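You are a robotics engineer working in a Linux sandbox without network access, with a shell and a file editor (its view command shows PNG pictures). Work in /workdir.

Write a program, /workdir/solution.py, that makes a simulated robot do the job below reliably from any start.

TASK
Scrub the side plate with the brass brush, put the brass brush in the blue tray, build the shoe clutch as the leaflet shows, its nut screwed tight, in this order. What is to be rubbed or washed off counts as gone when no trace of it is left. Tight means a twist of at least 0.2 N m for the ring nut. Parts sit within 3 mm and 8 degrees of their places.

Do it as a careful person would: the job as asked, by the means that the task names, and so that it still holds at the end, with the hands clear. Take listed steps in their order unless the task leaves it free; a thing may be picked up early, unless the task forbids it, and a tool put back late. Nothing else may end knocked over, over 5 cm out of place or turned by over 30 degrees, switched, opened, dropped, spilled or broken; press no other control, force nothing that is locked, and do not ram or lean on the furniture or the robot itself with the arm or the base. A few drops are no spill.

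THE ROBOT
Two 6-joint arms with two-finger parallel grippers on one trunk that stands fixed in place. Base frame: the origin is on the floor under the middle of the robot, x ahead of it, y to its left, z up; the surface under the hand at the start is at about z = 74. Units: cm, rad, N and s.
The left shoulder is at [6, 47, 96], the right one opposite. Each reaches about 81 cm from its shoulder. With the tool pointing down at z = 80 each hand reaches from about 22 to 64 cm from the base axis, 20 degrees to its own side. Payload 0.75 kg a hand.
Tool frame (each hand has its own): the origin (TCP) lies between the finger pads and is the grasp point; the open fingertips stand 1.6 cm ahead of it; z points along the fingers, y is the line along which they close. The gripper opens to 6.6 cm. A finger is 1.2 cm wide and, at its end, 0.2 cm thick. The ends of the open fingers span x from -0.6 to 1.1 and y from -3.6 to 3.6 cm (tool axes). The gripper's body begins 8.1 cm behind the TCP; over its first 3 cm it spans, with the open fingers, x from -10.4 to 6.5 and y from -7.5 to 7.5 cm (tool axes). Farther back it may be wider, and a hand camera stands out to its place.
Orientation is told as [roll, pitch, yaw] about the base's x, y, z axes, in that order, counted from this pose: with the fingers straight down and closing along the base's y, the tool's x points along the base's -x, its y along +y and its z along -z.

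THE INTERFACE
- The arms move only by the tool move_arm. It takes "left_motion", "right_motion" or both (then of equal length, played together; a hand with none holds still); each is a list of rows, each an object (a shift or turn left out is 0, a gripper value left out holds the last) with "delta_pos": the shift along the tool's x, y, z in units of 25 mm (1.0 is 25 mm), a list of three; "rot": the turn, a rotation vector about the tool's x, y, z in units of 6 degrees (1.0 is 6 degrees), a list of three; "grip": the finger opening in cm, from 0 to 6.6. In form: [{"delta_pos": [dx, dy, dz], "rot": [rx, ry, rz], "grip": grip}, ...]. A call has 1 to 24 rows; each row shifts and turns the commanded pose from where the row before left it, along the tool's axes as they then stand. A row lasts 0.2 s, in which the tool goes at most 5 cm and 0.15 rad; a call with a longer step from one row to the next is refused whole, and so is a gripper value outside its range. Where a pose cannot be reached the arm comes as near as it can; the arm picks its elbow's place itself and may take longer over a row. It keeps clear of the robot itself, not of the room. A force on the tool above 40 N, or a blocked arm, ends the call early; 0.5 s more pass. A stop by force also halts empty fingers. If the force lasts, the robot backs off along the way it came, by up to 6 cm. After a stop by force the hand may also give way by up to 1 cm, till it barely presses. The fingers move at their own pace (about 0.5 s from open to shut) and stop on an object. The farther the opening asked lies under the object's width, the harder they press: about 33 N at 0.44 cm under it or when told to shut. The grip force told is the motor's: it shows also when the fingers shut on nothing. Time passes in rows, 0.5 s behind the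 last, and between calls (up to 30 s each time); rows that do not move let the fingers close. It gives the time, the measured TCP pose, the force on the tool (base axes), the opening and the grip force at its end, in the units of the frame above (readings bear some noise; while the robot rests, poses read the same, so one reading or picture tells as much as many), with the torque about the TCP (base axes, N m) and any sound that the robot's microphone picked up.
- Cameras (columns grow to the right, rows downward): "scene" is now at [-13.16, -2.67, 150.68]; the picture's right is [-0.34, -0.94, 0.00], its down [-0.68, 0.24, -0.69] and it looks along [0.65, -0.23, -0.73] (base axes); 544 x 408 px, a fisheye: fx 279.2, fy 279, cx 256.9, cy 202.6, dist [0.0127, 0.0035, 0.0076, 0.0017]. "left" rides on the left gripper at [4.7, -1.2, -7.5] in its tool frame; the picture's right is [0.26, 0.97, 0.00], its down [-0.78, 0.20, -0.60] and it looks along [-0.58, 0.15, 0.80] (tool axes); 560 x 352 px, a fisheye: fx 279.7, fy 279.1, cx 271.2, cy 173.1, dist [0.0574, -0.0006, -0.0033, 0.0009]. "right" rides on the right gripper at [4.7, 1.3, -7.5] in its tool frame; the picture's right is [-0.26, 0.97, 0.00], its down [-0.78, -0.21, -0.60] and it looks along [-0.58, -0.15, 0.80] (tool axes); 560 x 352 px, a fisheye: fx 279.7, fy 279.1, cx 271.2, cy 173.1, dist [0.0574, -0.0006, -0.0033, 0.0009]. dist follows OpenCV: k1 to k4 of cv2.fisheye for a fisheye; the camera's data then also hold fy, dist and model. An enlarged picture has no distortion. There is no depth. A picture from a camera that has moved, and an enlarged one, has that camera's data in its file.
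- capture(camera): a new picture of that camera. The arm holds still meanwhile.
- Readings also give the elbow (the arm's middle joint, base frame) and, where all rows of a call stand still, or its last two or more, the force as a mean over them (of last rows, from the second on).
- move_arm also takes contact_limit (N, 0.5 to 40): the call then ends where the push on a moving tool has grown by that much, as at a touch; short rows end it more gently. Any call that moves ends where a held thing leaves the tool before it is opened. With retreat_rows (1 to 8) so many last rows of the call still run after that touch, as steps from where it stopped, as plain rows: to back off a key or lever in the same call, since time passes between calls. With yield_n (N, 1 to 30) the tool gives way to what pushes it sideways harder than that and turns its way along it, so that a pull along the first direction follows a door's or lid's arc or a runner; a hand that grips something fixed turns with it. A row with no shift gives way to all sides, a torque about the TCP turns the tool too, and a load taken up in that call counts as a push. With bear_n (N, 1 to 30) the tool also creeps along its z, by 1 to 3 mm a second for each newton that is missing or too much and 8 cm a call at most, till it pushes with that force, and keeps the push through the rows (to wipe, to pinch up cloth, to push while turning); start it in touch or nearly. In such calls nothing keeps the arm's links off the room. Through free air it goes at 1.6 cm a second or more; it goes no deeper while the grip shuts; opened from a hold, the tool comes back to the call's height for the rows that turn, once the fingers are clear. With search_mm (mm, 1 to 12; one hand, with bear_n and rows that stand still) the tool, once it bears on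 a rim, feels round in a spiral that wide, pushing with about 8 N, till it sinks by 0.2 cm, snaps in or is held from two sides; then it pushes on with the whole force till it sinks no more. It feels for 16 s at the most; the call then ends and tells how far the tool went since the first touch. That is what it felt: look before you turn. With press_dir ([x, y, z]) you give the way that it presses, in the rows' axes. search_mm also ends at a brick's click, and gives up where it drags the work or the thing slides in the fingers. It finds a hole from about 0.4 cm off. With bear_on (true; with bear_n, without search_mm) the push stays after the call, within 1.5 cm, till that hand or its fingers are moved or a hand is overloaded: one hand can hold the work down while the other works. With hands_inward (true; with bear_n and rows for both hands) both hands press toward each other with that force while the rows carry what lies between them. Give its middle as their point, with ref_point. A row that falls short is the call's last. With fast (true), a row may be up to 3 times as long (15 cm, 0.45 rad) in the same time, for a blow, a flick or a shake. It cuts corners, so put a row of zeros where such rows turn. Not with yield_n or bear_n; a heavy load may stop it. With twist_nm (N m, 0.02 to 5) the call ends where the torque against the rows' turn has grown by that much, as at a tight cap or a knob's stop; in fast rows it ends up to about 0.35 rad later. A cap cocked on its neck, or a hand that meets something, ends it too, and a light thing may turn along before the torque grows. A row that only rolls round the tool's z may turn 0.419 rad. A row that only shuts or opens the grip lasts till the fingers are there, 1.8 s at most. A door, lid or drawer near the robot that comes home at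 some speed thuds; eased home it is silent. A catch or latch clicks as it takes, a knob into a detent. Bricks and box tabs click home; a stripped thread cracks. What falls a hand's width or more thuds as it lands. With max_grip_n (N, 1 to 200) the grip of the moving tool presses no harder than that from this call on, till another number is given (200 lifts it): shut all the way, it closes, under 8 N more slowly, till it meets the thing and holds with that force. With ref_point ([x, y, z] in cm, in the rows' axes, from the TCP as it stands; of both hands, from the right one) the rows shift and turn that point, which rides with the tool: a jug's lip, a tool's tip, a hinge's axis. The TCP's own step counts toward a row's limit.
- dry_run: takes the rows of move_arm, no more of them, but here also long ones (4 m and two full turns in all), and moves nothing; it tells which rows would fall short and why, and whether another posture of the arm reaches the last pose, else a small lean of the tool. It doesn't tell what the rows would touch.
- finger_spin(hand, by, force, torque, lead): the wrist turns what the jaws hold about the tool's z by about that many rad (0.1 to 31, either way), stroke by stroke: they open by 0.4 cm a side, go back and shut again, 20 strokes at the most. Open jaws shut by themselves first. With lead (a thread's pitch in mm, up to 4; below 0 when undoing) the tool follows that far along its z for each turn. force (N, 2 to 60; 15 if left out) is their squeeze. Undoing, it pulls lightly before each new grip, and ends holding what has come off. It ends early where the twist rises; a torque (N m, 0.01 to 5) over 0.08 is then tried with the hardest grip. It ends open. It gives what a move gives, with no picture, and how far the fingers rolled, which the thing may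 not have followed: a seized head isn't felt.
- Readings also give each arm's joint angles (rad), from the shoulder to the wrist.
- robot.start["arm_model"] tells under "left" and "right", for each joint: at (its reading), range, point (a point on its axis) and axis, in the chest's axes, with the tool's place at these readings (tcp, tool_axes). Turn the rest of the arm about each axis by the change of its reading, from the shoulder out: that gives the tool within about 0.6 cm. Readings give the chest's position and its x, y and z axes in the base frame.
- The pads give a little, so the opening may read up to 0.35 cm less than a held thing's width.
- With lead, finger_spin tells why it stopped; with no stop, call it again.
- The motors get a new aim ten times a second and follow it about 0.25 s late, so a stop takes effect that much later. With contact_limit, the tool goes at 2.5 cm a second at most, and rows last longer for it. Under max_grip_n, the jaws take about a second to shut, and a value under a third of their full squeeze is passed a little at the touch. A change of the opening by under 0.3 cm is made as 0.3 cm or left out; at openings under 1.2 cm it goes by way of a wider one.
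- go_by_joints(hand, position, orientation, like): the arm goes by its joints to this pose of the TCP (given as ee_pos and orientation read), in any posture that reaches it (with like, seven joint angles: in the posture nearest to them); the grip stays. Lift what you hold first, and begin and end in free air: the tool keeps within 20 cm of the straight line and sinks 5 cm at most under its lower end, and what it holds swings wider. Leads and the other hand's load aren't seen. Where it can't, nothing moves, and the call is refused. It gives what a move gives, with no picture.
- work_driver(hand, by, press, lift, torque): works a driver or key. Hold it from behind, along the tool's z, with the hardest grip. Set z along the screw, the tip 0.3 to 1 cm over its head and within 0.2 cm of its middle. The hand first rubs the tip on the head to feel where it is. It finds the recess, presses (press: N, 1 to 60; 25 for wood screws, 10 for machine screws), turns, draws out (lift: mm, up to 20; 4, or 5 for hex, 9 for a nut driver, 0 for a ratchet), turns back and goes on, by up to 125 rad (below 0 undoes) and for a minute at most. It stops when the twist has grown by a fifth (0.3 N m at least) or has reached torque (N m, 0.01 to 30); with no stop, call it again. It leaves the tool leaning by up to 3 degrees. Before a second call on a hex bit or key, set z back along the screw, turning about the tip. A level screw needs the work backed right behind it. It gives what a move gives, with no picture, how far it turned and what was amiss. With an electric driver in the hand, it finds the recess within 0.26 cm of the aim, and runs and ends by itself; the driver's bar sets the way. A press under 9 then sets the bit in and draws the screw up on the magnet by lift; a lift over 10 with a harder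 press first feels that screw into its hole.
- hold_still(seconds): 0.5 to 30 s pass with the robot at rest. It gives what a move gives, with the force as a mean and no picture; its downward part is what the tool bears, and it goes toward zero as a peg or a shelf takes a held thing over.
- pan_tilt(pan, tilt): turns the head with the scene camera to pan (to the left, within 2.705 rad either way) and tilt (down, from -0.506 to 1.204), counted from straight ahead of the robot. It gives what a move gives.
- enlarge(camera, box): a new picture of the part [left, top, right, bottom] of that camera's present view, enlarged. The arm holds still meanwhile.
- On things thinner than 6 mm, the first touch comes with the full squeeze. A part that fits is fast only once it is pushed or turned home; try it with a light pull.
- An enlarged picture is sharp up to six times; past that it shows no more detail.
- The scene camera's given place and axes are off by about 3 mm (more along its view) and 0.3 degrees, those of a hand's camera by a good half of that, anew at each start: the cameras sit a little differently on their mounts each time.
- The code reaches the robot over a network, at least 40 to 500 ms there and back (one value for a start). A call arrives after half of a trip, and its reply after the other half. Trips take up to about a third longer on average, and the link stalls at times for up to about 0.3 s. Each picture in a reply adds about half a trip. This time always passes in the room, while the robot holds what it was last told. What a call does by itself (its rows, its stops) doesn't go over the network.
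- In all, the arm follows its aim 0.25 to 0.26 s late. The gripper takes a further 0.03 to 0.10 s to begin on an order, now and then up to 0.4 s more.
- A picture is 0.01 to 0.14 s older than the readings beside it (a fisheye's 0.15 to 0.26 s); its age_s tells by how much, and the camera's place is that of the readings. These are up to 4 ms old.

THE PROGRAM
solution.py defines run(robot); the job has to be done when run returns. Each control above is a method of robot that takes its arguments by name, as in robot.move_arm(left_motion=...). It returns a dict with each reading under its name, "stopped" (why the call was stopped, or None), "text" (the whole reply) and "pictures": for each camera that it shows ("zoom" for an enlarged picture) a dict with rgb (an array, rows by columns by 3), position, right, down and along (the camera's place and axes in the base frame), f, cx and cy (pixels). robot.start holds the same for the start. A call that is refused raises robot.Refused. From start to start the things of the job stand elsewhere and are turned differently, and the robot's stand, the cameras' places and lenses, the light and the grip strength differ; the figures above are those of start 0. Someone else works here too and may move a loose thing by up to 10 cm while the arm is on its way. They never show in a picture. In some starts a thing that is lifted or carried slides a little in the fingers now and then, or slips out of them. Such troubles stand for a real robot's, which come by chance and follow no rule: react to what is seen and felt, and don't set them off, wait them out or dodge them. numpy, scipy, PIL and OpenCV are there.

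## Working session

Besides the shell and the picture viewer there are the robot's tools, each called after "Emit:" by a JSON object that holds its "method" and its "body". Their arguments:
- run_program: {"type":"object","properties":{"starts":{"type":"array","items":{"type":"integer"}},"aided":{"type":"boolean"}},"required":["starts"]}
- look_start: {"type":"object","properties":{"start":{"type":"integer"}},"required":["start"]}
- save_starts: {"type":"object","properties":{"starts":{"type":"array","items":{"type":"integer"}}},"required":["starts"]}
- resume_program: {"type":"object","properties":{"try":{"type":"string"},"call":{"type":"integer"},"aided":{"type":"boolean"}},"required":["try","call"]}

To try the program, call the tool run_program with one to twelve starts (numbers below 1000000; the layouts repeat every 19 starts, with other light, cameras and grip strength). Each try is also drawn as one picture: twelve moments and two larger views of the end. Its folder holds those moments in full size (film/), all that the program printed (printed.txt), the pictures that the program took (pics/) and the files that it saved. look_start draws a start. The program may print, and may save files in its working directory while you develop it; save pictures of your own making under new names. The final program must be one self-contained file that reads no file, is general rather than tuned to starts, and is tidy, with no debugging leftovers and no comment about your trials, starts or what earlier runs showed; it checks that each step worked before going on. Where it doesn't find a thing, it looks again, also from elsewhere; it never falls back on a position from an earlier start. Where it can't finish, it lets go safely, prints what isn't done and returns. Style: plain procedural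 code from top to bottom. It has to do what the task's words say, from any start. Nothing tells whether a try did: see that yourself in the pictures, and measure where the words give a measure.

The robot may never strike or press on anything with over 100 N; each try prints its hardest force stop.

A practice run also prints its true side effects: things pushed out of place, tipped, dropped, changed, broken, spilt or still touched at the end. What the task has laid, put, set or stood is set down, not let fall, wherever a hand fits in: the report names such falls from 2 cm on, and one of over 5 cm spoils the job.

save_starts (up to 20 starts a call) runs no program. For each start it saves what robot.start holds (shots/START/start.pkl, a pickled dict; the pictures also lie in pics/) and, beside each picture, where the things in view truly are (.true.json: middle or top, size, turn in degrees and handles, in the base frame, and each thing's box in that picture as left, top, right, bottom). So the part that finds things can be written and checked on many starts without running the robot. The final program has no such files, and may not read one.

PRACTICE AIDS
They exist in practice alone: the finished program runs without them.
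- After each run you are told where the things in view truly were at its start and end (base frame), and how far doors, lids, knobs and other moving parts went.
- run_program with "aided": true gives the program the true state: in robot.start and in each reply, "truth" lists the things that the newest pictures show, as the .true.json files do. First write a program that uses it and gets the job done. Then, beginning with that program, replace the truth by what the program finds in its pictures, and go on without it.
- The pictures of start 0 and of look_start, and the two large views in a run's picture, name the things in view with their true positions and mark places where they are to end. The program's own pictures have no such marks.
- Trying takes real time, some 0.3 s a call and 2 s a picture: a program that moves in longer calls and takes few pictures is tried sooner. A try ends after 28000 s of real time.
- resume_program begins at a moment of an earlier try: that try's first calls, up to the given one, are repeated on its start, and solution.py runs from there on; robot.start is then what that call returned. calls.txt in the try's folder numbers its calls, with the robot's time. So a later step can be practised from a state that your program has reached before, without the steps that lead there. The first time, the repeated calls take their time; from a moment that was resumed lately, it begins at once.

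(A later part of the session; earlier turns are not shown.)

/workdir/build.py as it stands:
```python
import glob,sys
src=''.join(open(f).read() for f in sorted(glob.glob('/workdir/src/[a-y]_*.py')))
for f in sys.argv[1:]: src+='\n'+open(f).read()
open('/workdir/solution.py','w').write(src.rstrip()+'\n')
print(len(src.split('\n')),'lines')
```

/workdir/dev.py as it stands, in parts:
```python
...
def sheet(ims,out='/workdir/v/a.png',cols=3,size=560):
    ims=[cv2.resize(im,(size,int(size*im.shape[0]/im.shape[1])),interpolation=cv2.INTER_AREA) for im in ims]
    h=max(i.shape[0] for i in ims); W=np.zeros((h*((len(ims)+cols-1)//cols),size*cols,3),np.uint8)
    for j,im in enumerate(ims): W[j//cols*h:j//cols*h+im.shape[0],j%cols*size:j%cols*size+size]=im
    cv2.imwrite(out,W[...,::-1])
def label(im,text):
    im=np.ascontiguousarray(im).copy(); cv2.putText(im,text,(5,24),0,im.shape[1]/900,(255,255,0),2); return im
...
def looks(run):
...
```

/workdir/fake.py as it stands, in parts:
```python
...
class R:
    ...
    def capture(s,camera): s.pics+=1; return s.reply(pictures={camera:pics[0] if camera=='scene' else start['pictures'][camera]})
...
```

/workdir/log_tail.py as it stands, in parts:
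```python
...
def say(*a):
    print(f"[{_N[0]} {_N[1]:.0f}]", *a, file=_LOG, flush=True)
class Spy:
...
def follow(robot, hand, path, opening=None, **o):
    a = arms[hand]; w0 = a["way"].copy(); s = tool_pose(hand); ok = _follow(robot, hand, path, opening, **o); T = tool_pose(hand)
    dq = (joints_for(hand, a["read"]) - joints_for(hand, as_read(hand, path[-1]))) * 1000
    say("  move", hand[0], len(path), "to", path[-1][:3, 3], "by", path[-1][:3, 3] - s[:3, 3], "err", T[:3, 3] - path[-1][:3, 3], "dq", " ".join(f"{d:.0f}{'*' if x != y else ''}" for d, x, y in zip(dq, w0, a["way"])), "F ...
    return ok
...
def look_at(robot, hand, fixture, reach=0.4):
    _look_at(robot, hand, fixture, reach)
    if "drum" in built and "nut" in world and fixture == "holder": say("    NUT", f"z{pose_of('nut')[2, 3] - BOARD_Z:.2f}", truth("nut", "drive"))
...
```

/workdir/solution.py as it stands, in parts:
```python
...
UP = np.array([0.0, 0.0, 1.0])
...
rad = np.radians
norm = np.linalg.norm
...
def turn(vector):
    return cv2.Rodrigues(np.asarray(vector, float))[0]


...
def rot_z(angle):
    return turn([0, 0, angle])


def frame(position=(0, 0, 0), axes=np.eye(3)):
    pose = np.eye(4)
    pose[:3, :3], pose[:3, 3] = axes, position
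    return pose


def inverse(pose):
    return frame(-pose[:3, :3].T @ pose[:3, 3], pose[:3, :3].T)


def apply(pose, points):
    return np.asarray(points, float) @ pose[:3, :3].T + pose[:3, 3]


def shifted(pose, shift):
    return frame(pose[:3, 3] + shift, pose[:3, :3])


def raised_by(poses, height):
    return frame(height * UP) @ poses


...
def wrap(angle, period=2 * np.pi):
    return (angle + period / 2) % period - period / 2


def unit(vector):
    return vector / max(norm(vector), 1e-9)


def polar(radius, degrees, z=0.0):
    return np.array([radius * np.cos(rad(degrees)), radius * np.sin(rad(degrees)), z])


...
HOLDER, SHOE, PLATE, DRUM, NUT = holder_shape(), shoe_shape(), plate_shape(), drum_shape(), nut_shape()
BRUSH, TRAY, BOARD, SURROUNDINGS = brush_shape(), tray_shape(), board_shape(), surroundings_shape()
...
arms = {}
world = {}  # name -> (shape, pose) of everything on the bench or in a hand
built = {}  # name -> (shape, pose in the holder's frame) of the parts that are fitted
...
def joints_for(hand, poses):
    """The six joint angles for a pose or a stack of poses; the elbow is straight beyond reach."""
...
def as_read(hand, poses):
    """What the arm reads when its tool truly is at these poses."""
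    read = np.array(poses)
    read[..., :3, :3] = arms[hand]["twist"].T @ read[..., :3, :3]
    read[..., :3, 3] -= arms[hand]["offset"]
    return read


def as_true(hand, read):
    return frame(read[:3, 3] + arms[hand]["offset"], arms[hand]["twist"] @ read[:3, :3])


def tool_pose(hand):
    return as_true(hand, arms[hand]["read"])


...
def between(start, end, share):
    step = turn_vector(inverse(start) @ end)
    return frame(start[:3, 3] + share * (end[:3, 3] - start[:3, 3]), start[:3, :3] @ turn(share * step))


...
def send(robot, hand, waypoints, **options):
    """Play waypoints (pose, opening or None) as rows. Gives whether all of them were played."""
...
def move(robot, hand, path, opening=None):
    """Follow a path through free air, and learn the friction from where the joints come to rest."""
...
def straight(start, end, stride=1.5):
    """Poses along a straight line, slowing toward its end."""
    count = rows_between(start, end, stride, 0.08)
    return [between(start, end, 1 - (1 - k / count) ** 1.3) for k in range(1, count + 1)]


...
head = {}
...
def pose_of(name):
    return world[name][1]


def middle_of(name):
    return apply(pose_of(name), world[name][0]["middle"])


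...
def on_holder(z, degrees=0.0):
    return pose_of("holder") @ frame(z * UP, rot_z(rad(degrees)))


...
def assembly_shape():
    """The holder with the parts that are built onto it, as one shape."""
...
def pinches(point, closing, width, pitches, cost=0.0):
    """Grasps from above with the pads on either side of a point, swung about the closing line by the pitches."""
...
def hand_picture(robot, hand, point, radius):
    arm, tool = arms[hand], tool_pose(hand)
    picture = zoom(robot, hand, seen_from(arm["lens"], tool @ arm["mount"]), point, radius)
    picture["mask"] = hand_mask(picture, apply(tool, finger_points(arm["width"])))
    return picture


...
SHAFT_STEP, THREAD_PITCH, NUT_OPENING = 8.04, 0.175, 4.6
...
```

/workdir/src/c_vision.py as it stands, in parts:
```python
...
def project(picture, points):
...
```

```bash
cd /workdir; cat > mkstate.py <<'E'
import sys,pickle,base64,zlib
from dev import *
run,n=sys.argv[1],int(sys.argv[2])
st=looks(run)[n]['state']
def plain(x):
    if isinstance(x,np.ndarray): return ('A',x.tolist())
    if isinstance(x,dict): return {k:plain(v) for k,v in x.items()}
    if isinstance(x,(list,tuple)): return [plain(v) for v in x]
    if isinstance(x,np.generic): return x.item()
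    return x
open('state.py','w').write('_STATE = '+repr(plain(st))+'''
def _unplain(x):
    if isinstance(x, tuple): return np.array(x[1])
    if isinstance(x, dict): return {k: _unplain(v) for k, v in x.items()}
    if isinstance(x, list): return [_unplain(v) for v in x]
    return x
def restore(robot):
    st = _unplain(_STATE); sh = dict(holder=HOLDER, shoe=SHOE, plate=PLATE, drum=DRUM, nut=NUT, brush=BRUSH, tray=TRAY, board=BOARD, surroundings=SURROUNDINGS)
    for n, (t, p) in st["world"].items(): world[n] = (sh[t], p)
    for n, (t, p) in st["built"].items(): built[n] = (sh[t], p)
    world["holder"] = (assembly_shape(), pose_of("holder"))
    for h, a in st["arms"].items(): arms[h] = dict(a, lens=robot.capture(camera=h)["pictures"][h])
    head["lens"] = robot.capture(camera="scene")["pictures"]["scene"]
''')
E
python3 mkstate.py 011_start30 376; wc state.py
cat > exp5.py <<'E'
def run(robot):
    robot = Spy(robot); restore(robot)
    hand = "right"; arm = arms[hand]; first, last = rad(0), rad(-96)
    grasp0 = [g for g, _, _ in pinches(0.7 * UP, polar(1, 0), 0, (40,))]
    grasp0 = min(grasp0, key=lambda g: norm(frame(on_holder(8.2)[:3, 3], rot_z(first)) @ g - tool_pose(hand)))
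    errors = {first: dict(offset=np.array([0.77, -0.74, 0.13]), twist=turn(rad([0.7, 2.6, -1.2]))), last: dict(offset=np.array([0.9, -1.3, -0.38]), twist=turn(rad([0.7, 1.9, -1.5])))}
    G = [grasp0]; rec = []
    def tool(yaw, rise=0.0): return frame(on_holder(8.17 + rise)[:3, 3], rot_z(yaw)) @ G[0]
    def swing(yaw, rise):
        arm.update(errors[yaw]); start, end = arm["read"] @ inverse(G[0]), as_read(hand, tool(yaw, rise)) @ inverse(G[0])
        count = 12
        return [as_true(hand, between(start, end, k / count) @ G[0]) for k in range(1, count + 1)]
    def nut(): return [(t["yaw"], t["centre"]) for t in _T if t["name"] == "ring nut"]
    def note(tag):
        r = robot.last; T = tool_pose(hand); F, M = np.array(r[hand + "_contact_force"]), np.array(r[hand + "_torque"])
        axis = M[2] + np.cross(T[:3, 3] - pose_of("holder")[:3, 3], F)[2] / 100
        lag = 1000 * (joints_for(hand, arm["read"]) - joints_for(hand, arm["sent"]))
        say("REC", tag, "F", F, "M", M, f"axis {axis:.3f} lag", lag.round(), "w", arm["width"], "g", r[hand + "_grip_force"], f"z{T[2, 3]:.2f}")
    def look(yaw):
        try:
            look_at(robot, hand, "holder", 0.6); errors[yaw] = dict(offset=arm["offset"], twist=arm["twist"])
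        except Failed: say("look failed")
    def come(a, rise=0.0):
        move(robot, hand, swing(a, rise))
        for _ in range(2):
            look(a)
            if norm((tool_pose(hand) - tool(a, rise))[:3, 3]) < 0.2: break
            follow(robot, hand, [tool(a, rise)])
    def shut(g, to=0):
        send(robot, hand, [(arm["sent"], to)], max_grip_n=g)
    def opened(): send(robot, hand, [(arm["sent"], NUT_OPENING)], max_grip_n=200)
    def stroke(g, a=first, b=last, parts=3, tag="", **k):
        come(a)
        if g: shut(g)
        path = swing(b, -0.05)
        for j, part in enumerate(np.array_split(np.arange(12), parts)):
            follow(robot, hand, [path[i] for i in part], **k); note(f"{tag}g{g} {'cw' if a == first else 'ccw'} part{j}")
        if g: opened()
        hand_picture(robot, hand, middle_of("holder") + 5 * UP, 3)
        say("YAW", tag, g, nut())
        return nut()[0][0] if nut() else 0
    def pull(g):
        come(first, -0.2)
        if g: shut(g)
        T = tool_pose(hand); note(f"pull{g} start")
        for k in range(1, 14):
            send(robot, hand, [(raised_by(arm["sent"], 0.35), None)]); note(f"pull{g} {k}")
            if (tool_pose(hand) - T)[2, 3] > 0.7: break
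        opened()
    for g in (0, 6, 6, 10, 10, 15, 15, 21, 21, 21, 0, 27, 27, 200, 200): y = stroke(g)
    for g in (0, 21, 200): pull(g)
    stroke(0, last, first)
    for g in (10, 15, 21, 27, 200, 200):
        if abs(wrap(stroke(g, last, first) - y, 360)) > 15: break
    for g in (21, 21, 21): stroke(g, parts=1, tag="again ")
    for back, push in ((0.55, 0.3), (0.85, 0.5)):
        corner = apply(grasp0, [[-0.205, 0, 1.66], [0.757, 0, 1.66]]); ahead = unit(grasp0[:3, 2] * [1, 1, 0]); corner = max(corner, key=lambda c: c @ ahead)
        G[0] = shifted(grasp0, -(corner @ ahead + back) * ahead + (0.85 - corner[2]) * UP)
        come(first); shut(21); note(f"wedge{back} shut")
        G[0] = shifted(G[0], push * ahead); follow(robot, hand, [tool(first)]); note(f"wedge{back} pushed")
        keep = G[0]; G[0] = grasp0; path = [p @ inverse(grasp0) @ grasp0 for p in swing(last, 0)]; G[0] = keep
        arm.update(errors[last]); s, e = arm["read"] @ inverse(keep), as_read(hand, tool(last)) @ inverse(keep); s[:3, 3] = (as_true(hand, arm["read"]) @ inverse(keep))[:3, 3] * 0 + tool(first)[:3, 3] - errors[first]["offset"] + (s[:3, 3] - arm["read"][:3, 3])
        path = [as_true(hand, between(s, e, k / 12) @ keep) for k in range(1, 13)]
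        for j in range(3):
            follow(robot, hand, path[2 * j:2 * j + 2]); note(f"wedge{back} part{j}")
        opened(); hand_picture(robot, hand, middle_of("holder") + 5 * UP, 3); say("YAW wedge", back, nut())
        G[0] = grasp0; follow(robot, hand, straight(tool_pose(hand), tool(last)))
    say("END")
E
python3 build.py log_tail.py state.py exp5.py; python3 -c "
import ast;ast.parse(open('/workdir/solution.py').read())"
```

```text
   13   765 10866 state.py
2173 lines
```

```bash
cd /workdir; python3 - <<'E'
s=open('exp5.py').read()
a=s.index('        keep = G[0]; G[0] = grasp0; path'); b=s.index('        for j in range(3):\n            follow(robot, hand, path[2')
s=s[:a]+'''        drift = errors[last]["offset"] - errors[first]["offset"]
        path = [shifted(tool(first + (last - first) * k / 12), -drift * k / 12) for k in range(1, 13)]
'''+s[b:]
open('exp5.py','w').write(s)
E
python3 build.py log_tail.py state.py exp5.py; python3 - <<'E'
import os,sys
os.makedirs('/tmp/x',exist_ok=True); os.chdir('/tmp/x')
exec(open('/workdir/solution.py').read())
class R:
    def capture(s,camera): return {'pictures':{camera:{}}}
restore(R()); print(tool_pose('right'), list(built), list(world), arms['right']['width'])
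E
```

```text
2172 lines
[[-0.   -1.   -0.   54.06]
 [-0.76  0.    0.64 -2.77]
 [-0.64  0.   -0.76 85.56]
 [ 0.    0.    0.    1.  ]] ['plate', 'drum'] ['board', 'surroundings', 'holder', 'tray', 'brush', 'shoe 1', 'shoe 2', 'shoe 3', 'nut'] 4.59
```

Emit:
{"method": "resume_program", "body": {"try": "011_start30", "call": 486, "aided": true}}

```text
start 30: the program ran to its end; ended at 837 s after 266 calls; force stops 1, the hardest at 40 N; side effects: sc nut is still touched; picture: runs/012_start30/film.png
truly, at the start (base frame, cm): brass brush middle [35.9, 2.5, 76.0], turned 19.0 degrees; side plate middle [38.0, 12.6, 76.7], turned -90.0 degrees; tin top [53.1, 20.2, 75.6], turned -90.0 degrees; clutch shoe middle [47.5, -15.6, 75.9], turned -38.0 degrees; clutch shoe middle [40.7, -25.4, 75.9], turned 54.0 degrees; clutch shoe middle [30.9, -21.8, 75.7], turned 15.0 degrees; clutch drum middle [55.1, -29.7, 77.3], turned 35.0 degrees; ring nut middle [54.4, 8.3, 75.8], turned 149.0 degrees; blue tray middle [53.1, 20.2, 76.1], turned -90.0 degrees; shoe clutch board middle [47.8, -2.0, 75.4], turned -90.0 degrees; drive plate on its holder middle [53.3, -2.0, 80.1], turned -90.0 degrees; orange washing basket middle [67.3, 38.3, 78.2], turned -86.0 degrees; blue work shirt middle [69.5, 39.3, 78.8], its own corners (two of the hem, then the upper outer ends) [[67.9, 48.6, 74.8], [71.5, 38.3, 74.6], [55.9, 46.2, 75.6], [74.9, 46.6, 74.5]], the middle of its top edge [67.0, 27.9, 74.8], 12% lying open
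truly, at the end (base frame, cm): brass brush middle [37.2, 3.8, 76.0], turned 20.0 degrees; side plate middle [53.7, -1.5, 79.9], turned -120.0 degrees; tin top [55.7, 22.3, 75.6], turned -91.0 degrees; clutch shoe middle [49.0, -14.1, 75.9], turned -37.0 degrees; clutch shoe middle [42.3, -24.0, 75.9], turned 55.0 degrees; clutch shoe middle [31.4, -21.1, 75.5], turned 26.0 degrees; clutch drum middle [53.7, -1.5, 81.0], turned 111.0 degrees; ring nut middle [53.7, -1.5, 84.0], turned 86.0 degrees; drive plate on its holder middle [53.7, -1.5, 80.1], turned -90.0 degrees; shoe clutch board middle [49.1, -0.6, 75.4], turned -89.0 degrees; shoe clutch leaflet middle [78.4, -4.6, 87.3], turned -83.0 degrees; blue tray middle [55.7, 22.3, 76.1], turned -91.0 degrees; orange washing basket middle [67.3, 38.3, 78.2], turned -86.0 degrees
```

```bash
cd /workdir; grep -E "REC|YAW|  !|failed" runs/012_start30/log.txt | sed -E 's/^\[[0-9]+ [0-9]+\] //' | grep -v "part[01] " | cut -c1-190
```

```text
REC g0 cw part2 F [-10.9 -16.3   2.3] M [0.15 0.09 0.06] axis 0.180 lag [ -3.  14. -18.  10.   8. -16.] w 4.59 g 0.0 z85.15
YAW  0 [(-179.0, [53.4, -2.0, 84.0])]
REC g6 cw part2 F [ -9.7 -16.9   1.9] M [0.19 0.02 0.17] axis 0.222 lag [-11.   4.  -5.  10.  -4. -17.] w 2.74 g 7.2 z85.52
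YAW  6 [(91.0, [53.4, -2.0, 84.0])]
REC g6 cw part2 F [ -8.8 -14.3   1.6] M [0.23 0.08 0.09] axis 0.120 lag [-12.  10. -19.   8.   1. -17.] w 2.77 g 6.6 z85.43
YAW  6 [(88.0, [53.4, -2.0, 84.0])]
REC g10 cw part2 F [ -9.3 -15.6   2.8] M [0.2  0.07 0.05] axis 0.106 lag [-9.  4. -3.  1. -6. -9.] w 2.77 g 9.4 z85.49
YAW  10 [(88.0, [53.4, -2.0, 84.0])]
REC g10 cw part2 F [ -9.3 -14.2   2.4] M [0.19 0.06 0.12] axis 0.166 lag [-10.  14. -21.   7.   6. -16.] w 2.77 g 9.4 z85.42
YAW  10 [(87.0, [53.4, -2.0, 84.0])]
REC g15 cw part2 F [ -9.6 -15.8   2.1] M [0.19 0.1  0.15] axis 0.212 lag [ -9.   9. -14.   5.   5. -16.] w 2.74 g 12.9 z85.47
YAW  15 [(86.0, [53.4, -2.0, 84.0])]
REC g15 cw part2 F [-10.9 -16.1   2.4] M [0.17 0.08 0.15] axis 0.187 lag [ -8.   8. -11.   2.   1. -14.] w 2.74 g 13.5 z85.62
YAW  15 [(86.0, [53.4, -2.0, 84.0])]
REC g21 cw part2 F [ -9.2 -15.9   1.2] M [0.21 0.06 0.2 ] axis 0.242 lag [ -7.  11. -15.   3.   2. -18.] w 2.72 g 20.3 z85.46
YAW  21 [(84.0, [53.4, -2.0, 84.0])]
REC g21 cw part2 F [ -8.8 -15.9   2.2] M [0.22 0.05 0.18] axis 0.200 lag [-12.  11. -19.   7.   3. -25.] w 2.72 g 19.3 z85.53
YAW  21 [(84.0, [53.4, -2.0, 84.0])]
REC g21 cw part2 F [-10.1 -16.4   2.3] M [ 0.09 -0.12  0.27] axis 0.314 lag [-10.  10. -17.   4.   4. -23.] w 2.72 g 19.8 z85.57
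YAW  21 [(83.0, [53.4, -2.0, 84.0])]
REC g0 cw part2 F [-11.3 -16.2   2. ] M [0.19 0.09 0.03] axis 0.134 lag [ -5.   6.  -7.  10.   1. -11.] w 4.62 g 0.0 z85.52
YAW  0 [(83.0, [53.4, -2.0, 84.0])]
REC g27 cw part2 F [-10.3 -17.2   2.9] M [0.19 0.08 0.4 ] axis 0.448 lag [ -8.  13. -22.   2.   8. -27.] w 2.69 g 25.9 z85.49
YAW  27 [(82.0, [53.4, -2.0, 84.0])]
REC g27 cw part2 F [-10.3 -17.    2.2] M [0.24 0.07 0.35] axis 0.381 lag [ -9.   9. -10.   1.  -3. -24.] w 2.69 g 25.9 z85.50
YAW  27 [(82.0, [53.4, -2.0, 84.0])]
REC g200 cw part2 F [ -9.5 -15.2   1. ] M [0.25 0.08 0.39] axis 0.424 lag [-10.  10. -13.   4.   2. -37.] w 2.69 g 33.1 z85.58
YAW  200 [(81.0, [53.4, -2.0, 84.0])]
REC g200 cw part2 F [-10.2 -18.4   2.7] M [0.1  0.06 0.41] axis 0.463 lag [ -9.  12. -21.   3.   8. -37.] w 2.69 g 33.0 z85.62
YAW  200 [(80.0, [53.4, -2.0, 84.0])]
REC pull0 start F [-15.9 -10.2   1.9] M [-0.02 -0.28 -0.1 ] axis -0.168 lag [  1.  10. -16. -15.   8.  17.] w 4.59 g 0.1 z85.38
REC pull0 1 F [-16.2 -10.4   1.2] M [ 0.07 -0.2  -0.16] axis -0.224 lag [ -1.  17. -22.  -9.  12.   8.] w 4.59 g 0.1 z85.55
REC pull0 2 F [-11.7  -8.3  -0.2] M [ 0.17 -0.14 -0.15] axis -0.192 lag [ -0.  21. -19.  -6.   9.   7.] w 4.59 g 0.0 z85.57
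REC pull0 3 F [-11.3  -7.3  -1.2] M [ 0.18 -0.13 -0.17] axis -0.212 lag [ -1.  28. -27.  -7.  16.  10.] w 4.59 g 0.1 z85.74
REC pull0 4 F [-8.3 -5.  -2.7] M [ 0.19 -0.1  -0.19] axis -0.221 lag [ -1.  31. -24.  -6.  14.   9.] w 4.59 g 0.2 z85.78
REC pull0 5 F [-2.  -0.5 -4.3] M [ 0.21 -0.11 -0.12] axis -0.129 lag [ -0.  33. -17.  -4.   9.   7.] w 4.59 g 0.1 z85.78
REC pull0 6 F [-3.2 -1.5 -5.1] M [ 0.2  -0.12 -0.14] axis -0.154 lag [ -1.  36. -13.  -2.   6.   4.] w 4.59 g 0.0 z85.85
REC pull0 7 F [-0.6  0.  -5.5] M [ 0.18 -0.14 -0.16] axis -0.163 lag [ -2.  42. -21.  -4.  11.   6.] w 4.59 g 0.1 z86.05
REC pull0 8 F [-1.2  1.  -5.9] M [ 0.18 -0.12 -0.18] axis -0.189 lag [ -2.  45. -22.  -5.  11.   6.] w 4.59 g 0.1 z86.24
REC pull21 start F [19.5 13.4 -0.8] M [-0.03  0.24  0.16] axis 0.247 lag [ -5.  45. -30.  -3.  13.   4.] w 2.69 g 19.1 z85.36
REC pull21 1 F [14.6 11.6 -4.1] M [ 0.27 -0.08 -0.1 ] axis -0.036 lag [ -5.  49. -26.   1.   6.  -2.] w 2.69 g 19.5 z85.37
REC pull21 2 F [12.2 10.3 -5.6] M [ 0.3  -0.17 -0.16] axis -0.106 lag [ -5.  52. -21.   3.   0.  -7.] w 2.69 g 19.0 z85.38
REC pull21 3 F [10.9  9.8 -9.2] M [ 0.3  -0.26 -0.17] axis -0.124 lag [ -4.  57. -19.   3.  -4. -10.] w 2.69 g 19.0 z85.41
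REC pull21 4 F [ 12.1  10.8 -11.6] M [ 0.31 -0.28 -0.19] axis -0.137 lag [ -4.  61. -18.   1.  -5. -10.] w 2.69 g 18.3 z85.42
REC pull21 5 F [  5.7   6.4 -12.6] M [ 0.32 -0.26 -0.18] axis -0.155 lag [ -4.  64. -16.  -6.   0.  -5.] w 2.69 g 18.5 z85.44
REC pull21 6 F [  3.7   5.3 -13.2] M [ 0.28 -0.31 -0.21] axis -0.196 lag [ -4.  66. -13. -10.   2.  -4.] w 2.69 g 18.5 z85.47
REC pull21 7 F [  1.3   2.6 -13.1] M [ 0.22 -0.21 -0.13] axis -0.127 lag [ -3.  69. -11. -15.   4.  -3.] w 2.72 g 19.4 z85.52
REC pull21 8 F [  8.1   7.1 -16.1] M [ 0.28 -0.28 -0.13] axis -0.086 lag [ -3.  72.  -6. -14.  -2.  -6.] w 2.69 g 19.5 z85.53
REC pull21 9 F [  9.9   8.6 -15.4] M [ 0.27 -0.28 -0.2 ] axis -0.140 lag [ -3.  75.  -4. -18.  -3.  -0.] w 2.72 g 19.5 z85.58
REC pull21 10 F [ 14.4  12.7 -22.7] M [ 0.19 -0.32 -0.14] axis -0.048 lag [ -4.  78.  -2. -14.  -4.  -4.] w 2.72 g 18.8 z85.69
REC pull21 11 F [ 14.8  11.1 -21.4] M [ 0.24 -0.25 -0.2 ] axis -0.084 lag [ -5.  82.  -5. -17.   1.  -1.] w 2.72 g 19.7 z85.89
REC pull21 12 F [ 16.2  12.9 -22.1] M [ 0.24 -0.24 -0.21] axis -0.078 lag [ -6.  82.   1. -13.  -2.  -3.] w 2.69 g 18.9 z86.02
  ! move_arm stopped in row 1 (right hand): the held thing left the tool; the commanded pose is now the measured one 
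REC pull21 13 F [-5.9 -3.5 -1.1] M [ 0.05 -0.22 -0.11] axis -0.155 lag [0. 0. 0. 0. 0. 0.] w 0.0 g 6.8 z89.67
REC pull200 start F [ 4.6  4.2 -0.8] M [ 0.22 -0.11 -0.18] axis -0.160 lag [ 1. 20.  1.  1. -4. -6.] w 2.66 g 33.4 z85.62
REC pull200 1 F [ 9.1  6.6 -3.9] M [ 0.3  -0.22 -0.2 ] axis -0.160 lag [  1.  23.   5.   3. -11. -10.] w 2.66 g 33.3 z85.63
REC pull200 2 F [ 7.7  7.1 -6.2] M [ 0.33 -0.24 -0.21] axis -0.177 lag [  2.  28.   8.   4. -16. -14.] w 2.66 g 32.9 z85.64
REC pull200 3 F [ 3.6  5.3 -9.9] M [ 0.28 -0.3  -0.19] axis -0.176 lag [  4.  31.  10.  -3. -20. -11.] w 2.66 g 32.7 z85.66
REC pull200 4 F [  4.6   7.  -11.2] M [ 0.27 -0.33 -0.26] axis -0.244 lag [  3.  34.  12.  -6. -17. -11.] w 2.66 g 33.2 z85.68
REC pull200 5 F [  5.6   6.7 -13.5] M [ 0.27 -0.34 -0.21] axis -0.187 lag [  4.  38.  14.  -7. -18. -10.] w 2.66 g 32.9 z85.69
REC pull200 6 F [ 11.9  10.8 -14.2] M [ 0.16 -0.31 -0.11] axis -0.054 lag [  3.  43.  15.  -5. -17. -15.] w 2.66 g 33.0 z85.68
REC pull200 7 F [  3.    4.6 -15.6] M [ 0.21 -0.35 -0.17] axis -0.161 lag [  3.  46.  18.  -9. -15. -10.] w 2.66 g 32.7 z85.70
REC pull200 8 F [  2.7   3.7 -15.4] M [ 0.21 -0.4  -0.21] axis -0.202 lag [  3.  50.  20. -11. -13. -10.] w 2.66 g 32.6 z85.73
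REC pull200 9 F [ -0.4   2.1 -17.9] M [ 0.23 -0.33 -0.25] axis -0.264 lag [  3.  52.  22. -18. -10.  -5.] w 2.69 g 32.9 z85.77
REC pull200 10 F [ -0.5   1.5 -18.3] M [ 0.2  -0.32 -0.2 ] axis -0.213 lag [  3.  57.  23. -20.  -8.  -5.] w 2.69 g 32.8 z85.79
REC pull200 11 F [  0.    1.8 -25.6] M [ 0.19 -0.34 -0.19] axis -0.200 lag [  3.  59.  23. -20.  -7.  -4.] w 2.66 g 32.3 z85.94
  ! move_arm stopped in row 1 (right hand): the held thing left the tool; the commanded pose is now the measured one 
REC pull200 12 F [-2.1 -1.5 -0.7] M [ 0.12 -0.13 -0.16] axis -0.171 lag [0. 0. 0. 0. 0. 0.] w 0.0 g 23.7 z89.71
REC g0 ccw part2 F [-13.   -8.9   1.6] M [-0.07 -0.17  0.  ] axis -0.093 lag [  0. -14.  16.   2. -15.  -3.] w 4.62 g 0.1 z85.52
YAW  0 [(79.0, [52.5, -3.0, 84.0])]
  ! move_arm stopped in row 5 (right hand): the held thing left the tool; the commanded pose is now the measured one 
REC g10 ccw part2 F [-1.9 -0.4 -0.1] M [-0.03 -0.21 -0.12] axis -0.106 lag [0. 0. 0. 0. 0. 0.] w 1.12 g 0.1 z86.22
YAW  10 [(80.0, [52.5, -3.0, 84.0])]
  ! move_arm stopped in row 5 (right hand): the held thing left the tool; the commanded pose is now the measured one 
REC g15 ccw part2 F [-13.8  -5.5   0.4] M [ 0.   -0.29 -0.15] axis -0.051 lag [19. -6. -3.  4.  2.  3.] w 2.38 g 14.2 z85.60
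YAW  15 [(80.0, [52.5, -3.0, 84.0])]
REC g21 ccw part2 F [-18.4 -10.7   3. ] M [ 0.18 -0.17 -0.24] axis -0.131 lag [ 16.   1. -17.  -0.  18.  13.] w 2.55 g 19.6 z85.62
YAW  21 [(80.0, [52.5, -3.0, 84.0])]
REC g27 ccw part2 F [-20.5 -15.6   7.1] M [-0.14 -0.14 -0.11] axis -0.083 lag [ 11. -18.  13.  -4.   5.  10.] w 2.69 g 25.8 z85.68
YAW  27 [(125.0, [52.5, -3.0, 84.0])]
YAW again  21 [(84.0, [52.5, -3.0, 84.0])]
YAW again  21 [(83.0, [52.5, -3.0, 84.0])]
  ! move_arm stopped in row 10 (right hand): the held thing left the tool; the commanded pose is now the measured one 
YAW again  21 [(83.0, [52.5, -3.0, 84.0])]
REC wedge0.55 shut F [-4.5 -7.7  9.2] M [-0.05  0.41  0.17] axis 0.055 lag [ -7. -16.   1.   3.  16.   4.] w 0.0 g 26.1 z85.97
REC wedge0.55 pushed F [-17.2 -18.3  14. ] M [-0.12  0.48  0.35] axis -0.056 lag [-16. -22.   9.  12.  28.  -9.] w 0.0 g 25.6 z85.96
REC wedge0.55 part2 F [3.5 0.2 6.7] M [-0.16  0.24 -0.1 ] axis -0.044 lag [-24. -12.  -4.   5.   0.  10.] w 0.0 g 26.4 z85.67
YAW wedge 0.55 [(83.0, [52.5, -3.0, 84.0])]
  ! move_arm stopped in row 11 (right hand): the force on the tool passed its limit at 40 N (the readings are from after the stop); the commanded pose is now the measured one 
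look failed
REC wedge0.85 shut F [ 1.2 -0.7  1.8] M [-0.18  0.09  0.24] axis 0.261 lag [ -0.  -2.  -2.  16.  -3. -22.] w 0.0 g 0.1 z85.28
REC wedge0.85 pushed F [-13.6  -8.7   0.8] M [ 0.09  0.06 -0.02] axis -0.192 lag [  1.  -7.  10.  19. -10. -23.] w 0.0 g 0.1 z85.26
REC wedge0.85 part2 F [10.  10.8 -5.1] M [ 0.07  0.08 -0.03] axis -0.150 lag [  3.  24.  -6.  17.  -7. -10.] w 0.0 g 0.0 z86.25
YAW wedge 0.85 [(86.0, [53.7, -1.5, 84.0])]
```

```bash
cd /workdir; c(){ sed -E "s/ band \[.*//; s/dq [-0-9* ]*F/F/; s/, \('drive plate.*//" | cut -c1-170; }; echo == 33; sed -n '/^\[27[0-9] /,/^\[312 /p' runs/011_start33/log.txt | c; echo == 23;  sed -n '/^\[380 /,/^\[400 /p' runs/011_start23/log.txt | c
```

```text
== 33
[270 543]   move l 5 to [52.69 -1.98 86.96] by [-0.1  -0.32 -1.02] err [-0.02 -0.11  0.11] F [-8. 12.  4.] w2.67 e1.04 tz-0.16 g33.2 
[271 543]     fit nut q0.81 d [ 0.   -0.   -0.01] r [0.  0.3 0.1] 1
[271 543]     fit holder q0.80 d [ 0.02  0.   -0.07] r [0.2 0.4 0.3] 1
[271 543]     hand l off [ 0.05 -0.46 -0.26] twist [-1.6  2.  -0.8]
[271 543]     NUT z10.38 [('ring nut', [53.1, -2.0, 86.3], -98.0, 180)
[271 543]     misfit z10.20 [-0.09 -0.08  0.18] r [-0.1 -0.5 -0.1]
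[272 546]   move l 5 to [52.7  -1.98 86.95] by [ 0.11  0.07 -0.17] err [ 0.02  0.08 -0.12] F [-7. 12.  5.] w2.67 e1.04 tz-0.15 g32.8 
[273 546]     fit nut q0.81 d [-0.    0.01  0.01] r [-0.1 -0.1 -0.4] 1
[273 546]     fit holder q0.74 d [-0.01  0.01 -0.03] r [ 0.   0.  -0.6] 1
[273 546]     hand l off [ 0.05 -0.48 -0.23] twist [-1.6  1.9 -0.2]
[273 546]     NUT z10.11 [('ring nut', [53.2, -1.9, 86.0], -98.0, 180)
[273 546]     misfit z10.20 [ 0.03  0.05 -0.09] r [-0.5  0.3  0.6]
[273 546] sink left
[274 549]   move l 3 to [52.73 -1.93 85.86] by [ 0.    0.   -1.01] err [ 0.04 -0.11  0.14] F [ 2. -2.  2.] w2.67 e1.04 tz0.24 g33.7 
[275 549]     fit nut q0.80 d [-0.    0.01  0.01] r [-0.1 -0.1 -0.5] 1
[275 549]     fit holder q0.78 d [ 0.01 -0.04  0.09] r [-0.6  0.5 -0.5] 1
[275 549]     hand l off [-0.02 -0.52 -0.33] twist [-1.   1.4  0.4]
[275 549]     NUT z9.15 [('ring nut', [53.2, -2.0, 85.1], -98.0, 180)
[275 549]     misfit z9.10 [ 0.03 -0.09  0.05] r [-0.5 -0.3  1.2]
[275 549] let_go left
[277 553]   move l 3 to [49.81 -1.14 88.1 ] by [-2.89  0.95  2.24] err [0.04 0.03 0.01] F [  9. -12.  -7.] w4.07 e1.18 tz-0.15 g0.1 
[277 553] check_seat left nut
[278 553]     fit holder q0.35 d [0.06 0.01 0.11] r [0.8 0.5 1.4] 1
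[278 553]     fit nut q0.67 d [-0.03  0.01 -1.1 ] r [-0.5 -1.  -0. ] 1
[278 553]     misfit z9.20 [-0.02  0.01 -1.1 ] r [-0.5 -1.  -0. ]
[278 553] OK nut
[278 553] ===== nut 0.25
[278 553] longest_stroke
[278 553]    -> longest_stroke right p40 [  0. -96.] cpu1.5
[280 564]   move l 26 to [28. 44. 98.] by [-21.85  45.11   9.89] err [-0.32  0.11 -0.02] F [ 7. -1.  1.] w4.07 e2.07 tz-0.04 g0.0 
[281 568]   move r 14 to [53.89 -4.83 88.85] by [ 26.17  39.61 -10.  ] err [-0.75  0.22 -1.74] F [-11.  -8.   2.] w4.62 e0.71 tz0.23 g0.2 
[282 568]     fit holder q0.63 d [-0.6   0.49  0.03] r [ 0.7 -2.1  1.6] 3
[282 568]     hand r off [ 0.82 -0.39  0.21] twist [-0.7  2.1 -1.6]
[282 568]     NUT z9.20 [('ring nut', [53.3, -2.0, 84.0], -98.0, 180)
[283 570]   move r 2 to [53.89 -2.91 87.35] by [-0.07  2.09  0.24] err [-0.31  0.03 -0.25] F [-8. -5.  3.] w4.62 e0.73 tz0.22 g0.1 
[284 570]     fit holder q0.71 d [-0.04  0.    0.1 ] r [-1.2  0.2 -0.6] 3
[284 570]     hand r off [ 0.83 -0.55  0.11] twist [ 0.4  1.9 -0.9]
[284 570]     NUT z9.20 [('ring nut', [53.3, -2.0, 84.0], -98.0, 180)
[285 575]   move r 13 to [53.43 -2.39 87.35] by [-0.16  0.65  0.36] err [-0.03  0.34  0.29] F [-12. -19.   1.] w4.62 e0.65 tz0.24 g0.0 
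[286 575]     fit holder q0.62 d [-0.18  0.15  0.11] r [-1.1  1.3  0.6] 3
[286 575]     hand r off [ 0.81 -0.86 -0.01] twist [ 1.5  0.6 -1.5]
[286 575]     NUT z9.20 [('ring nut', [53.3, -2.0, 84.0], -98.0, 180)
[287 580]   move r 13 to [53.89 -2.91 86.55] by [ 0.5  -0.85 -1.09] err [ 0.13 -0.26 -0.17] F [-18. -11.   2.] w4.62 e0.70 tz-0.12 g0.1 
[288 580]     fit holder q0.67 d [0.11 0.07 0.02] r [-0.  -0.1  0.2] 1
[288 580]     hand r off [ 0.72 -0.63  0.08] twist [ 0.4  2.  -1.1]
[288 580]     NUT z9.20 [('ring nut', [53.3, -2.0, 84.0], -98.0, 180)
[289 582]   move r 1 to [53.89 -2.91 86.55] by [-0.03  0.34  0.19] err [-0.1   0.06 -0.02] F [-19. -12.   1.] w4.62 e0.68 tz-0.18 g0.1 
[290 582]     fit holder q0.68 d [0.   0.   0.03] r [ 0.1 -0.  -0. ] 1
[290 582]     hand r off [ 0.72 -0.62  0.05] twist [ 0.3  2.  -1.1]
[290 582]     NUT z9.20 [('ring nut', [53.3, -2.0, 84.0], -98.0, 180)
[291 585] FAILED STEP nut 0.25 Failed('the fingers shut to 1.1 cm on the nut')
[291 585] free_hand left
[291 585] free_hand right
[291 585] let_go right 0.8
[293 588]   move r 3 to [53.81 -4.95 89.67] by [ 0.03 -2.26  3.17] err [0.2  0.13 0.49] F [21. 14. -3.] w1.91 e0.74 tz-0.26 g0.0 
[294 592]   move r 14 to [ 28. -44.  98.] by [-26.01 -39.18   7.84] err [-0.07  0.1   0.67] F [8. 1. 1.] w1.91 e2.10 tz0.01 g0.0 
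[294 592] survey
[300 592] find_on_holder nut
[300 592]    -> survey {'board': ([48.3, -2.5, 75.2], 0), 'holder': ([53.8, -2.5, 79.2], 0), 'tray': ([53.7, 19.9, 76.1], 0), 'brush': ([35.6, -12.2, 76.6], 16), 'shoe 1'
[300 592] ===== nut 0.12
[300 592] longest_stroke
[300 592]    -> longest_stroke right p40 [  3. -99.] cpu1.7
[301 604]   move r 14 to [53.94 -4.88 87.9 ] by [ 26.01  39.02 -10.77] err [-0.67  0.04 -2.19] F [-18. -10.   2.] w4.62 e0.73 tz0.23 g0.1 
[302 604]     fit holder q0.76 d [-0.03  0.05 -0.04] r [-0.   0.1  0.2] 3
[302 604]     hand r off [ 0.73 -0.67  0.09] twist [ 0.4  1.9 -1.3]
[302 604]     NUT z8.25 [('ring nut', [53.2, -2.0, 84.0], -98.0, 180)
[303 606]   move r 2 to [53.84 -2.95 86.4 ] by [0.56 1.94 0.65] err [ 0.06  0.11 -0.01] F [-17. -11.   0.] w4.62 e0.62 tz-0.05 g0.0 
[304 606]     fit holder q0.80 d [0.05 0.03 0.03] r [ 0.1 -0.1  0.3] 3
[304 606]     hand r off [ 0.68 -0.7   0.06] twist [ 0.3  1.9 -1.6]
[304 606]     NUT z8.25 [('ring nut', [53.2, -2.0, 84.0], -98.0, 180)
[305 611]   move r 14 to [53.36 -2.41 86.4 ] by [-0.49  0.46  0.04] err [-0.06  0.01  0.04] F [-13. -19.   0.] w4.62 e0.60 tz0.16 g0.0 
[306 611]     fit holder q0.76 d [-0.21  0.06  0.15] r [-0.8  1.6  0.9] 3
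[306 611]     hand r off [ 0.7  -0.85 -0.1 ] twist [ 1.1  0.3 -2.5]
[306 611]     NUT z8.25 [('ring nut', [53.2, -2.0, 84.0], -98.0, 180)
[307 616]   move r 14 to [53.84 -2.95 85.6 ] by [ 0.54 -0.55 -0.84] err [-0.09 -0.08 -0.23] F [-21. -13.   1.] w4.62 e0.62 tz-0.25 g0.1 
[308 616]     fit holder q0.80 d [-0.04  0.03  0.01] r [-0.1  0.  -0.2] 1
[308 616]     hand r off [ 0.71 -0.73  0.05] twist [ 0.4  1.9 -1.4]
[308 616]     NUT z8.25 [('ring nut', [53.2, -2.0, 84.0], -98.0, 180)
[309 618]   move r 1 to [53.84 -2.95 85.6 ] by [0.06 0.11 0.24] err [ 0.13 -0.05  0.05] F [14.  9. -4.] w4.62 e0.62 tz0.20 g0.1 
[310 618]     fit holder q0.80 d [ 0.01 -0.04 -0.05] r [0.1 0.1 0.1] 1
[310 618]     hand r off [ 0.69 -0.68  0.1 ] twist [ 0.3  1.7 -1.5]
[310 618]     NUT z8.25 [('ring nut', [53.2, -2.0, 84.0], -98.0, 180)
[312 626]   move r 14 to [53.36 -2.41 85.45] by [-0.6   0.61 -0.16] err [ 0.17 -0.08  0.33] F [-13. -19.   3.] w2.65 e0.57 tz0.26 g33.0 
== 23
[380 532]   ! move_arm stopped in row 12 (left hand): the held thing left the tool; the commanded pose is now the measured one 
[380 532]   move l 14 to [53.61  3.84 85.36] by [1.06 0.   1.41] err [-0.28  0.38  0.62] F [ 5. -2.  2.] w1.10 e1.04 tz-0.27 g31.3 STOP
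[381 532]     fit nut q0.41 d [0.27 0.07 0.29] r [ 2.9  1.7 -5.6] 1
[381 532]     fit nut q0.66 d [0.34 0.02 0.77] r [ 0.5  9.6 -0.8] 27
[381 532]     fit holder q0.87 d [ 0.04  0.51 -0.42] r [1.9 0.3 1.2] 3
[381 532]     hand l off [-0.53 -0.6  -0.66] twist [1.8 0.5 0.7]
[381 532]     NUT z8.17 [('ring nut', [53.2, 3.1, 84.0], 116.0, 0)
[383 536]   move l 11 to [53.13  3.28 85.52] by [-0.85 -0.46 -2.01] err [0.01 0.12 0.3 ] F [-11.  14.   2.] w4.62 e0.62 tz-0.20 g0.0 
[384 536]     fit holder q0.79 d [ 0.02  0.05 -0.01] r [ 0.2 -0.3  0.7] 1
[384 536]     hand l off [ 0.09 -0.93  0.62] twist [-0.9 -3.9  0.4]
[384 536]     NUT z8.17 [('ring nut', [53.2, 3.1, 84.0], 116.0, 0)
[385 537]   move l 1 to [53.13  3.28 85.52] by [-0.03 -0.1  -0.32] err [ 0.08  0.07 -0.02] F [-13.  17.   1.] w4.62 e0.57 tz-0.18 g0.1 
[386 537]     fit holder q0.80 d [-0.08  0.01 -0.05] r [ 0.2  0.3 -0.8] 1
[386 537]     hand l off [ 0.14 -0.93  0.67] twist [-1.1 -4.3  1.1]
[386 537]     NUT z8.17 [('ring nut', [53.2, 3.1, 84.0], 116.0, 0)
[388 542]   move l 14 to [53.61  3.84 85.37] by [ 0.92 -0.01  1.6 ] err [-0.05 -0.08  0.18] F [-16.   8.   3.] w2.69 e0.71 tz0.42 g31.4 
[389 542]     fit nut q0.68 d [0.02 0.04 0.02] r [-0.2  0.4  0.3] 1
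[389 542]     fit holder q0.85 d [0.03 0.05 0.03] r [ 0.  -0.2  0.9] 1
[389 542]     hand l off [-0.46 -0.37 -1.1 ] twist [3.7 1.  1. ]
[389 542]     NUT z8.15 [('ring nut', [53.2, 3.1, 84.0], 115.0, 0)
[390 544] let_go left 0.4
[392 546]   move l 3 to [53.83  6.18 88.57] by [0.12 2.27 3.16] err [-0.08  0.09  0.03] F [ 18. -11.  -5.] w4.99 e0.79 tz0.26 g0.1 
[392 546] OK nut 0.25
[392 546] ===== nut 0.12
[392 546] longest_stroke
[392 546]    -> longest_stroke left p40 [ -75. -186.] cpu1.7
[394 554]   move l 24 to [51.27  2.76 87.8 ] by [-2.48 -3.51 -0.8 ] err [-0.08  0.    0.02] F [-11.  15.   2.] w4.58 e0.68 tz0.23 g0.0 
[395 554]     fit holder q0.26 d [-0.36  0.97 -0.65] r [1.  0.7 1.9] 3
[395 554]     fit holder q0.53 d [-2.11  1.29 -1.15] r [ 5.5 -2.3  0.5] 21
[395 554]     hand l off [ 0.3  -0.87  0.84] twist [-1.8 -2.7  0.2]
[395 554]     NUT z8.15 [('ring nut', [53.2, 3.1, 84.0], 115.0, 0)
[396 556]   move l 3 to [53.13  3.26 86.31] by [ 1.19  1.   -3.46] err [ 0.04 -0.04 -0.03] F [-14.  18.   2.] w4.58 e0.50 tz-0.20 g0.0 
[397 556]     fit holder q0.79 d [-0.01 -0.13  0.08] r [-0.9  1.7 -0.9] 3
[397 556]     hand l off [ 0.1  -0.86  0.75] twist [-0.9 -4.4  1.1]
[397 556]     NUT z8.15 [('ring nut', [53.2, 3.1, 84.0], 115.0, 0)
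[398 560]   move l 15 to [53.63  3.84 86.31] by [0.65 0.62 0.13] err [ 0.22  0.15 -0.02] F [-16.  10.   2.] w4.58 e0.53 tz0.11 g0.0 
[399 560]     fit holder q0.33 d [ 0.34 -1.05  0.78] r [ 0.  -0.8  0.2] 3
[399 560]     fit holder q0.31 d [ 0.4  -1.16  0.89] r [ 5.3  4.3 -0.5] 21
[399 560] FAILED STEP nut 0.12 Failed('the holder is not where it was seen')
[399 560] free_hand left
[399 560] let_go left 0.8
[401 563]   move l 3 to [54.05  6.22 89.46] by [0.18 2.25 3.18] err [-0.18  0.2  -0.23] F [ 22. -13.  -3.] w5.39 e0.61 tz0.20 g0.0 
[401 563] free_hand right
[402 567]   move l 14 to [28. 44. 98.] by [-25.87  37.57   8.77] err [-0.63 -0.59  0.16] F [ 8. -1. -0.] w5.39 e2.06 tz0.05 g0.2 
[402 567] survey
[407 567]    -> survey {'board': ([48.0, 3.6, 75.2], 0), 'holder': ([53.5, 3.5, 79.2], 0), 'tray': ([53.4, 25.7, 76.1], 0), 'brush': ([37.8, -19.7, 76.1], 4), 'shoe 1': (
[407 567] ===== nut 0.04
[407 567] longest_stroke
[407 567]    -> longest_stroke left p45 [ -75. -186.] cpu1.6
[408 574]   move l 14 to [50.88  2.8  87.55] by [ 23.51 -40.6  -10.61] err [ 1.    0.76 -1.2 ] F [-9. 11.  3.] w4.58 e0.62 tz0.08 g0.1 
[409 574]     fit holder q0.81 d [0.21 0.14 0.01] r [0.4 0.  0.4] 3
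[409 574]     hand l off [-0.12 -0.95  0.73] twist [-1.3 -4.5  0.8]
[409 574]     NUT z8.15 [('ring nut', [53.2, 3.1, 84.0], 115.0, 0)
[410 575]   move l 1 to [52.93  3.35 86.23] by [ 1.27 -0.13 -0.11] err [ 0.15  0.25 -0.02] F [-12.  16.   2.] w4.58 e0.57 tz0.16 g0.0 
[411 575]     fit holder q0.82 d [ 0.12  0.06 -0.03] r [-0.2 -0.1 -0.1] 3
[411 575]     hand l off [-0.23 -1.03  0.76] twist [-1.2 -4.4  0.9]
[411 575]     NUT z8.15 [('ring nut', [53.2, 3.1, 84.0], 115.0, 0)
[412 580]   move l 15 to [53.52  4.04 86.23] by [ 0.55  0.52 -0.01] err [0.14 0.05 0.11] F [-16.   8.   3.] w4.58 e0.61 tz0.15 g0.4 
[413 580]     fit holder q0.27 d [ 0.02 -0.92  0.61] r [-2.8 -1.7  0. ] 3
[413 580]     fit holder q0.35 d [ 0.67 -1.82  0.83] r [5.2 0.1 1.2] 21
[413 580] FAILED STEP nut 0.04 Failed('the holder is not where it was seen')
[413 580] free_hand left
[413 580] let_go left 0.8
[415 582]   move l 3 to [53.87  6.55 89.3 ] by [0.21 2.47 2.98] err [-0.37 -0.03 -0.12] F [ 21. -11.  -4.] w5.39 e0.70 tz0.08 g0.1 
[415 582] free_hand right
[416 586]   move l 14 to [28. 44. 98.] by [-25.5   37.48   8.82] err [-0.81 -0.33  0.07] F [ 8. -2. -0.] w5.39 e2.06 tz0.04 g0.2 
[416 586] survey
[421 586]    -> survey {'board': ([48.0, 3.6, 75.2], 0), 'holder': ([53.5, 3.5, 79.2], 0), 'tray': ([53.4, 25.7, 76.1], 0), 'brush': ([37.8, -19.7, 76.1], 4), 'shoe 1': (
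[421 586] free_hand left
[421 586] free_hand right
[421 586] END
```

```bash
cd /workdir; grep -nE "NUT|FAILED|plan_move|-> take|put_down|set_aside" runs/011_start33/log.txt | sed -n '/\[2[12][0-9] /,/\[27[0-9] /p' | sed -E "s/, \('drive plate.*//" | cut -c1-190 | head -50; cat > /tmp/a.py <<'E'
from dev import *
ims=[]
for run,ns in (('011_start33',range(215,280)),('011_start30',range(205,240))):
    L=looks(run)
    c=[]
    for n in ns:
        if n in L and L[n]['camera']!='scene':
            r=L[n]; f=[x for x in r['fits'] if x[0]=='nut']
            t=[t for t in r['truth'] if t['name']=='ring nut']
            if f and t:
                p=max(f,key=lambda x:x[2])[1]; pic=r['pic']
                if norm(p[:3,3]-pic['position'])>25: continue
                u=project(pic,apply(p,NUT['middle'])); R=int(2.2*pic['f']/norm(p[:3,3]-pic['position']))
                im=cv2.getRectSubPix(pic['rgb'],(2*R,2*R),tuple(map(float,u)))
                c.append(label(cv2.resize(im,(400,400),interpolation=cv2.INTER_CUBIC),f"{run[-2:]} {n} tilt {t[0]['tilt']}"))
    ims+=[c[int(i)] for i in np.linspace(0,len(c)-1,8 if '33' in run else 4)]
sheet(ims,cols=4,size=400)
E
PYTHONPATH=. python3 /tmp/a.py
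```

```text
Traceback (most recent call last):
  File "/tmp/a.py", line 1, in <module>
    from dev import *
  File "/workdir/dev.py", line 2, in <module>
    for f in sorted(glob.glob('/workdir/src/[a-y]_*.py')): exec(compile(open(f).read(),f,'exec'))
                                                           ~~~~^^^^^^^^^^^^^^^^^^^^^^^^^^^^^^^^^^
  File "/workdir/src/a_base.py", line 10, in <module>
    import cv2
ModuleNotFoundError: No module named 'cv2'
```

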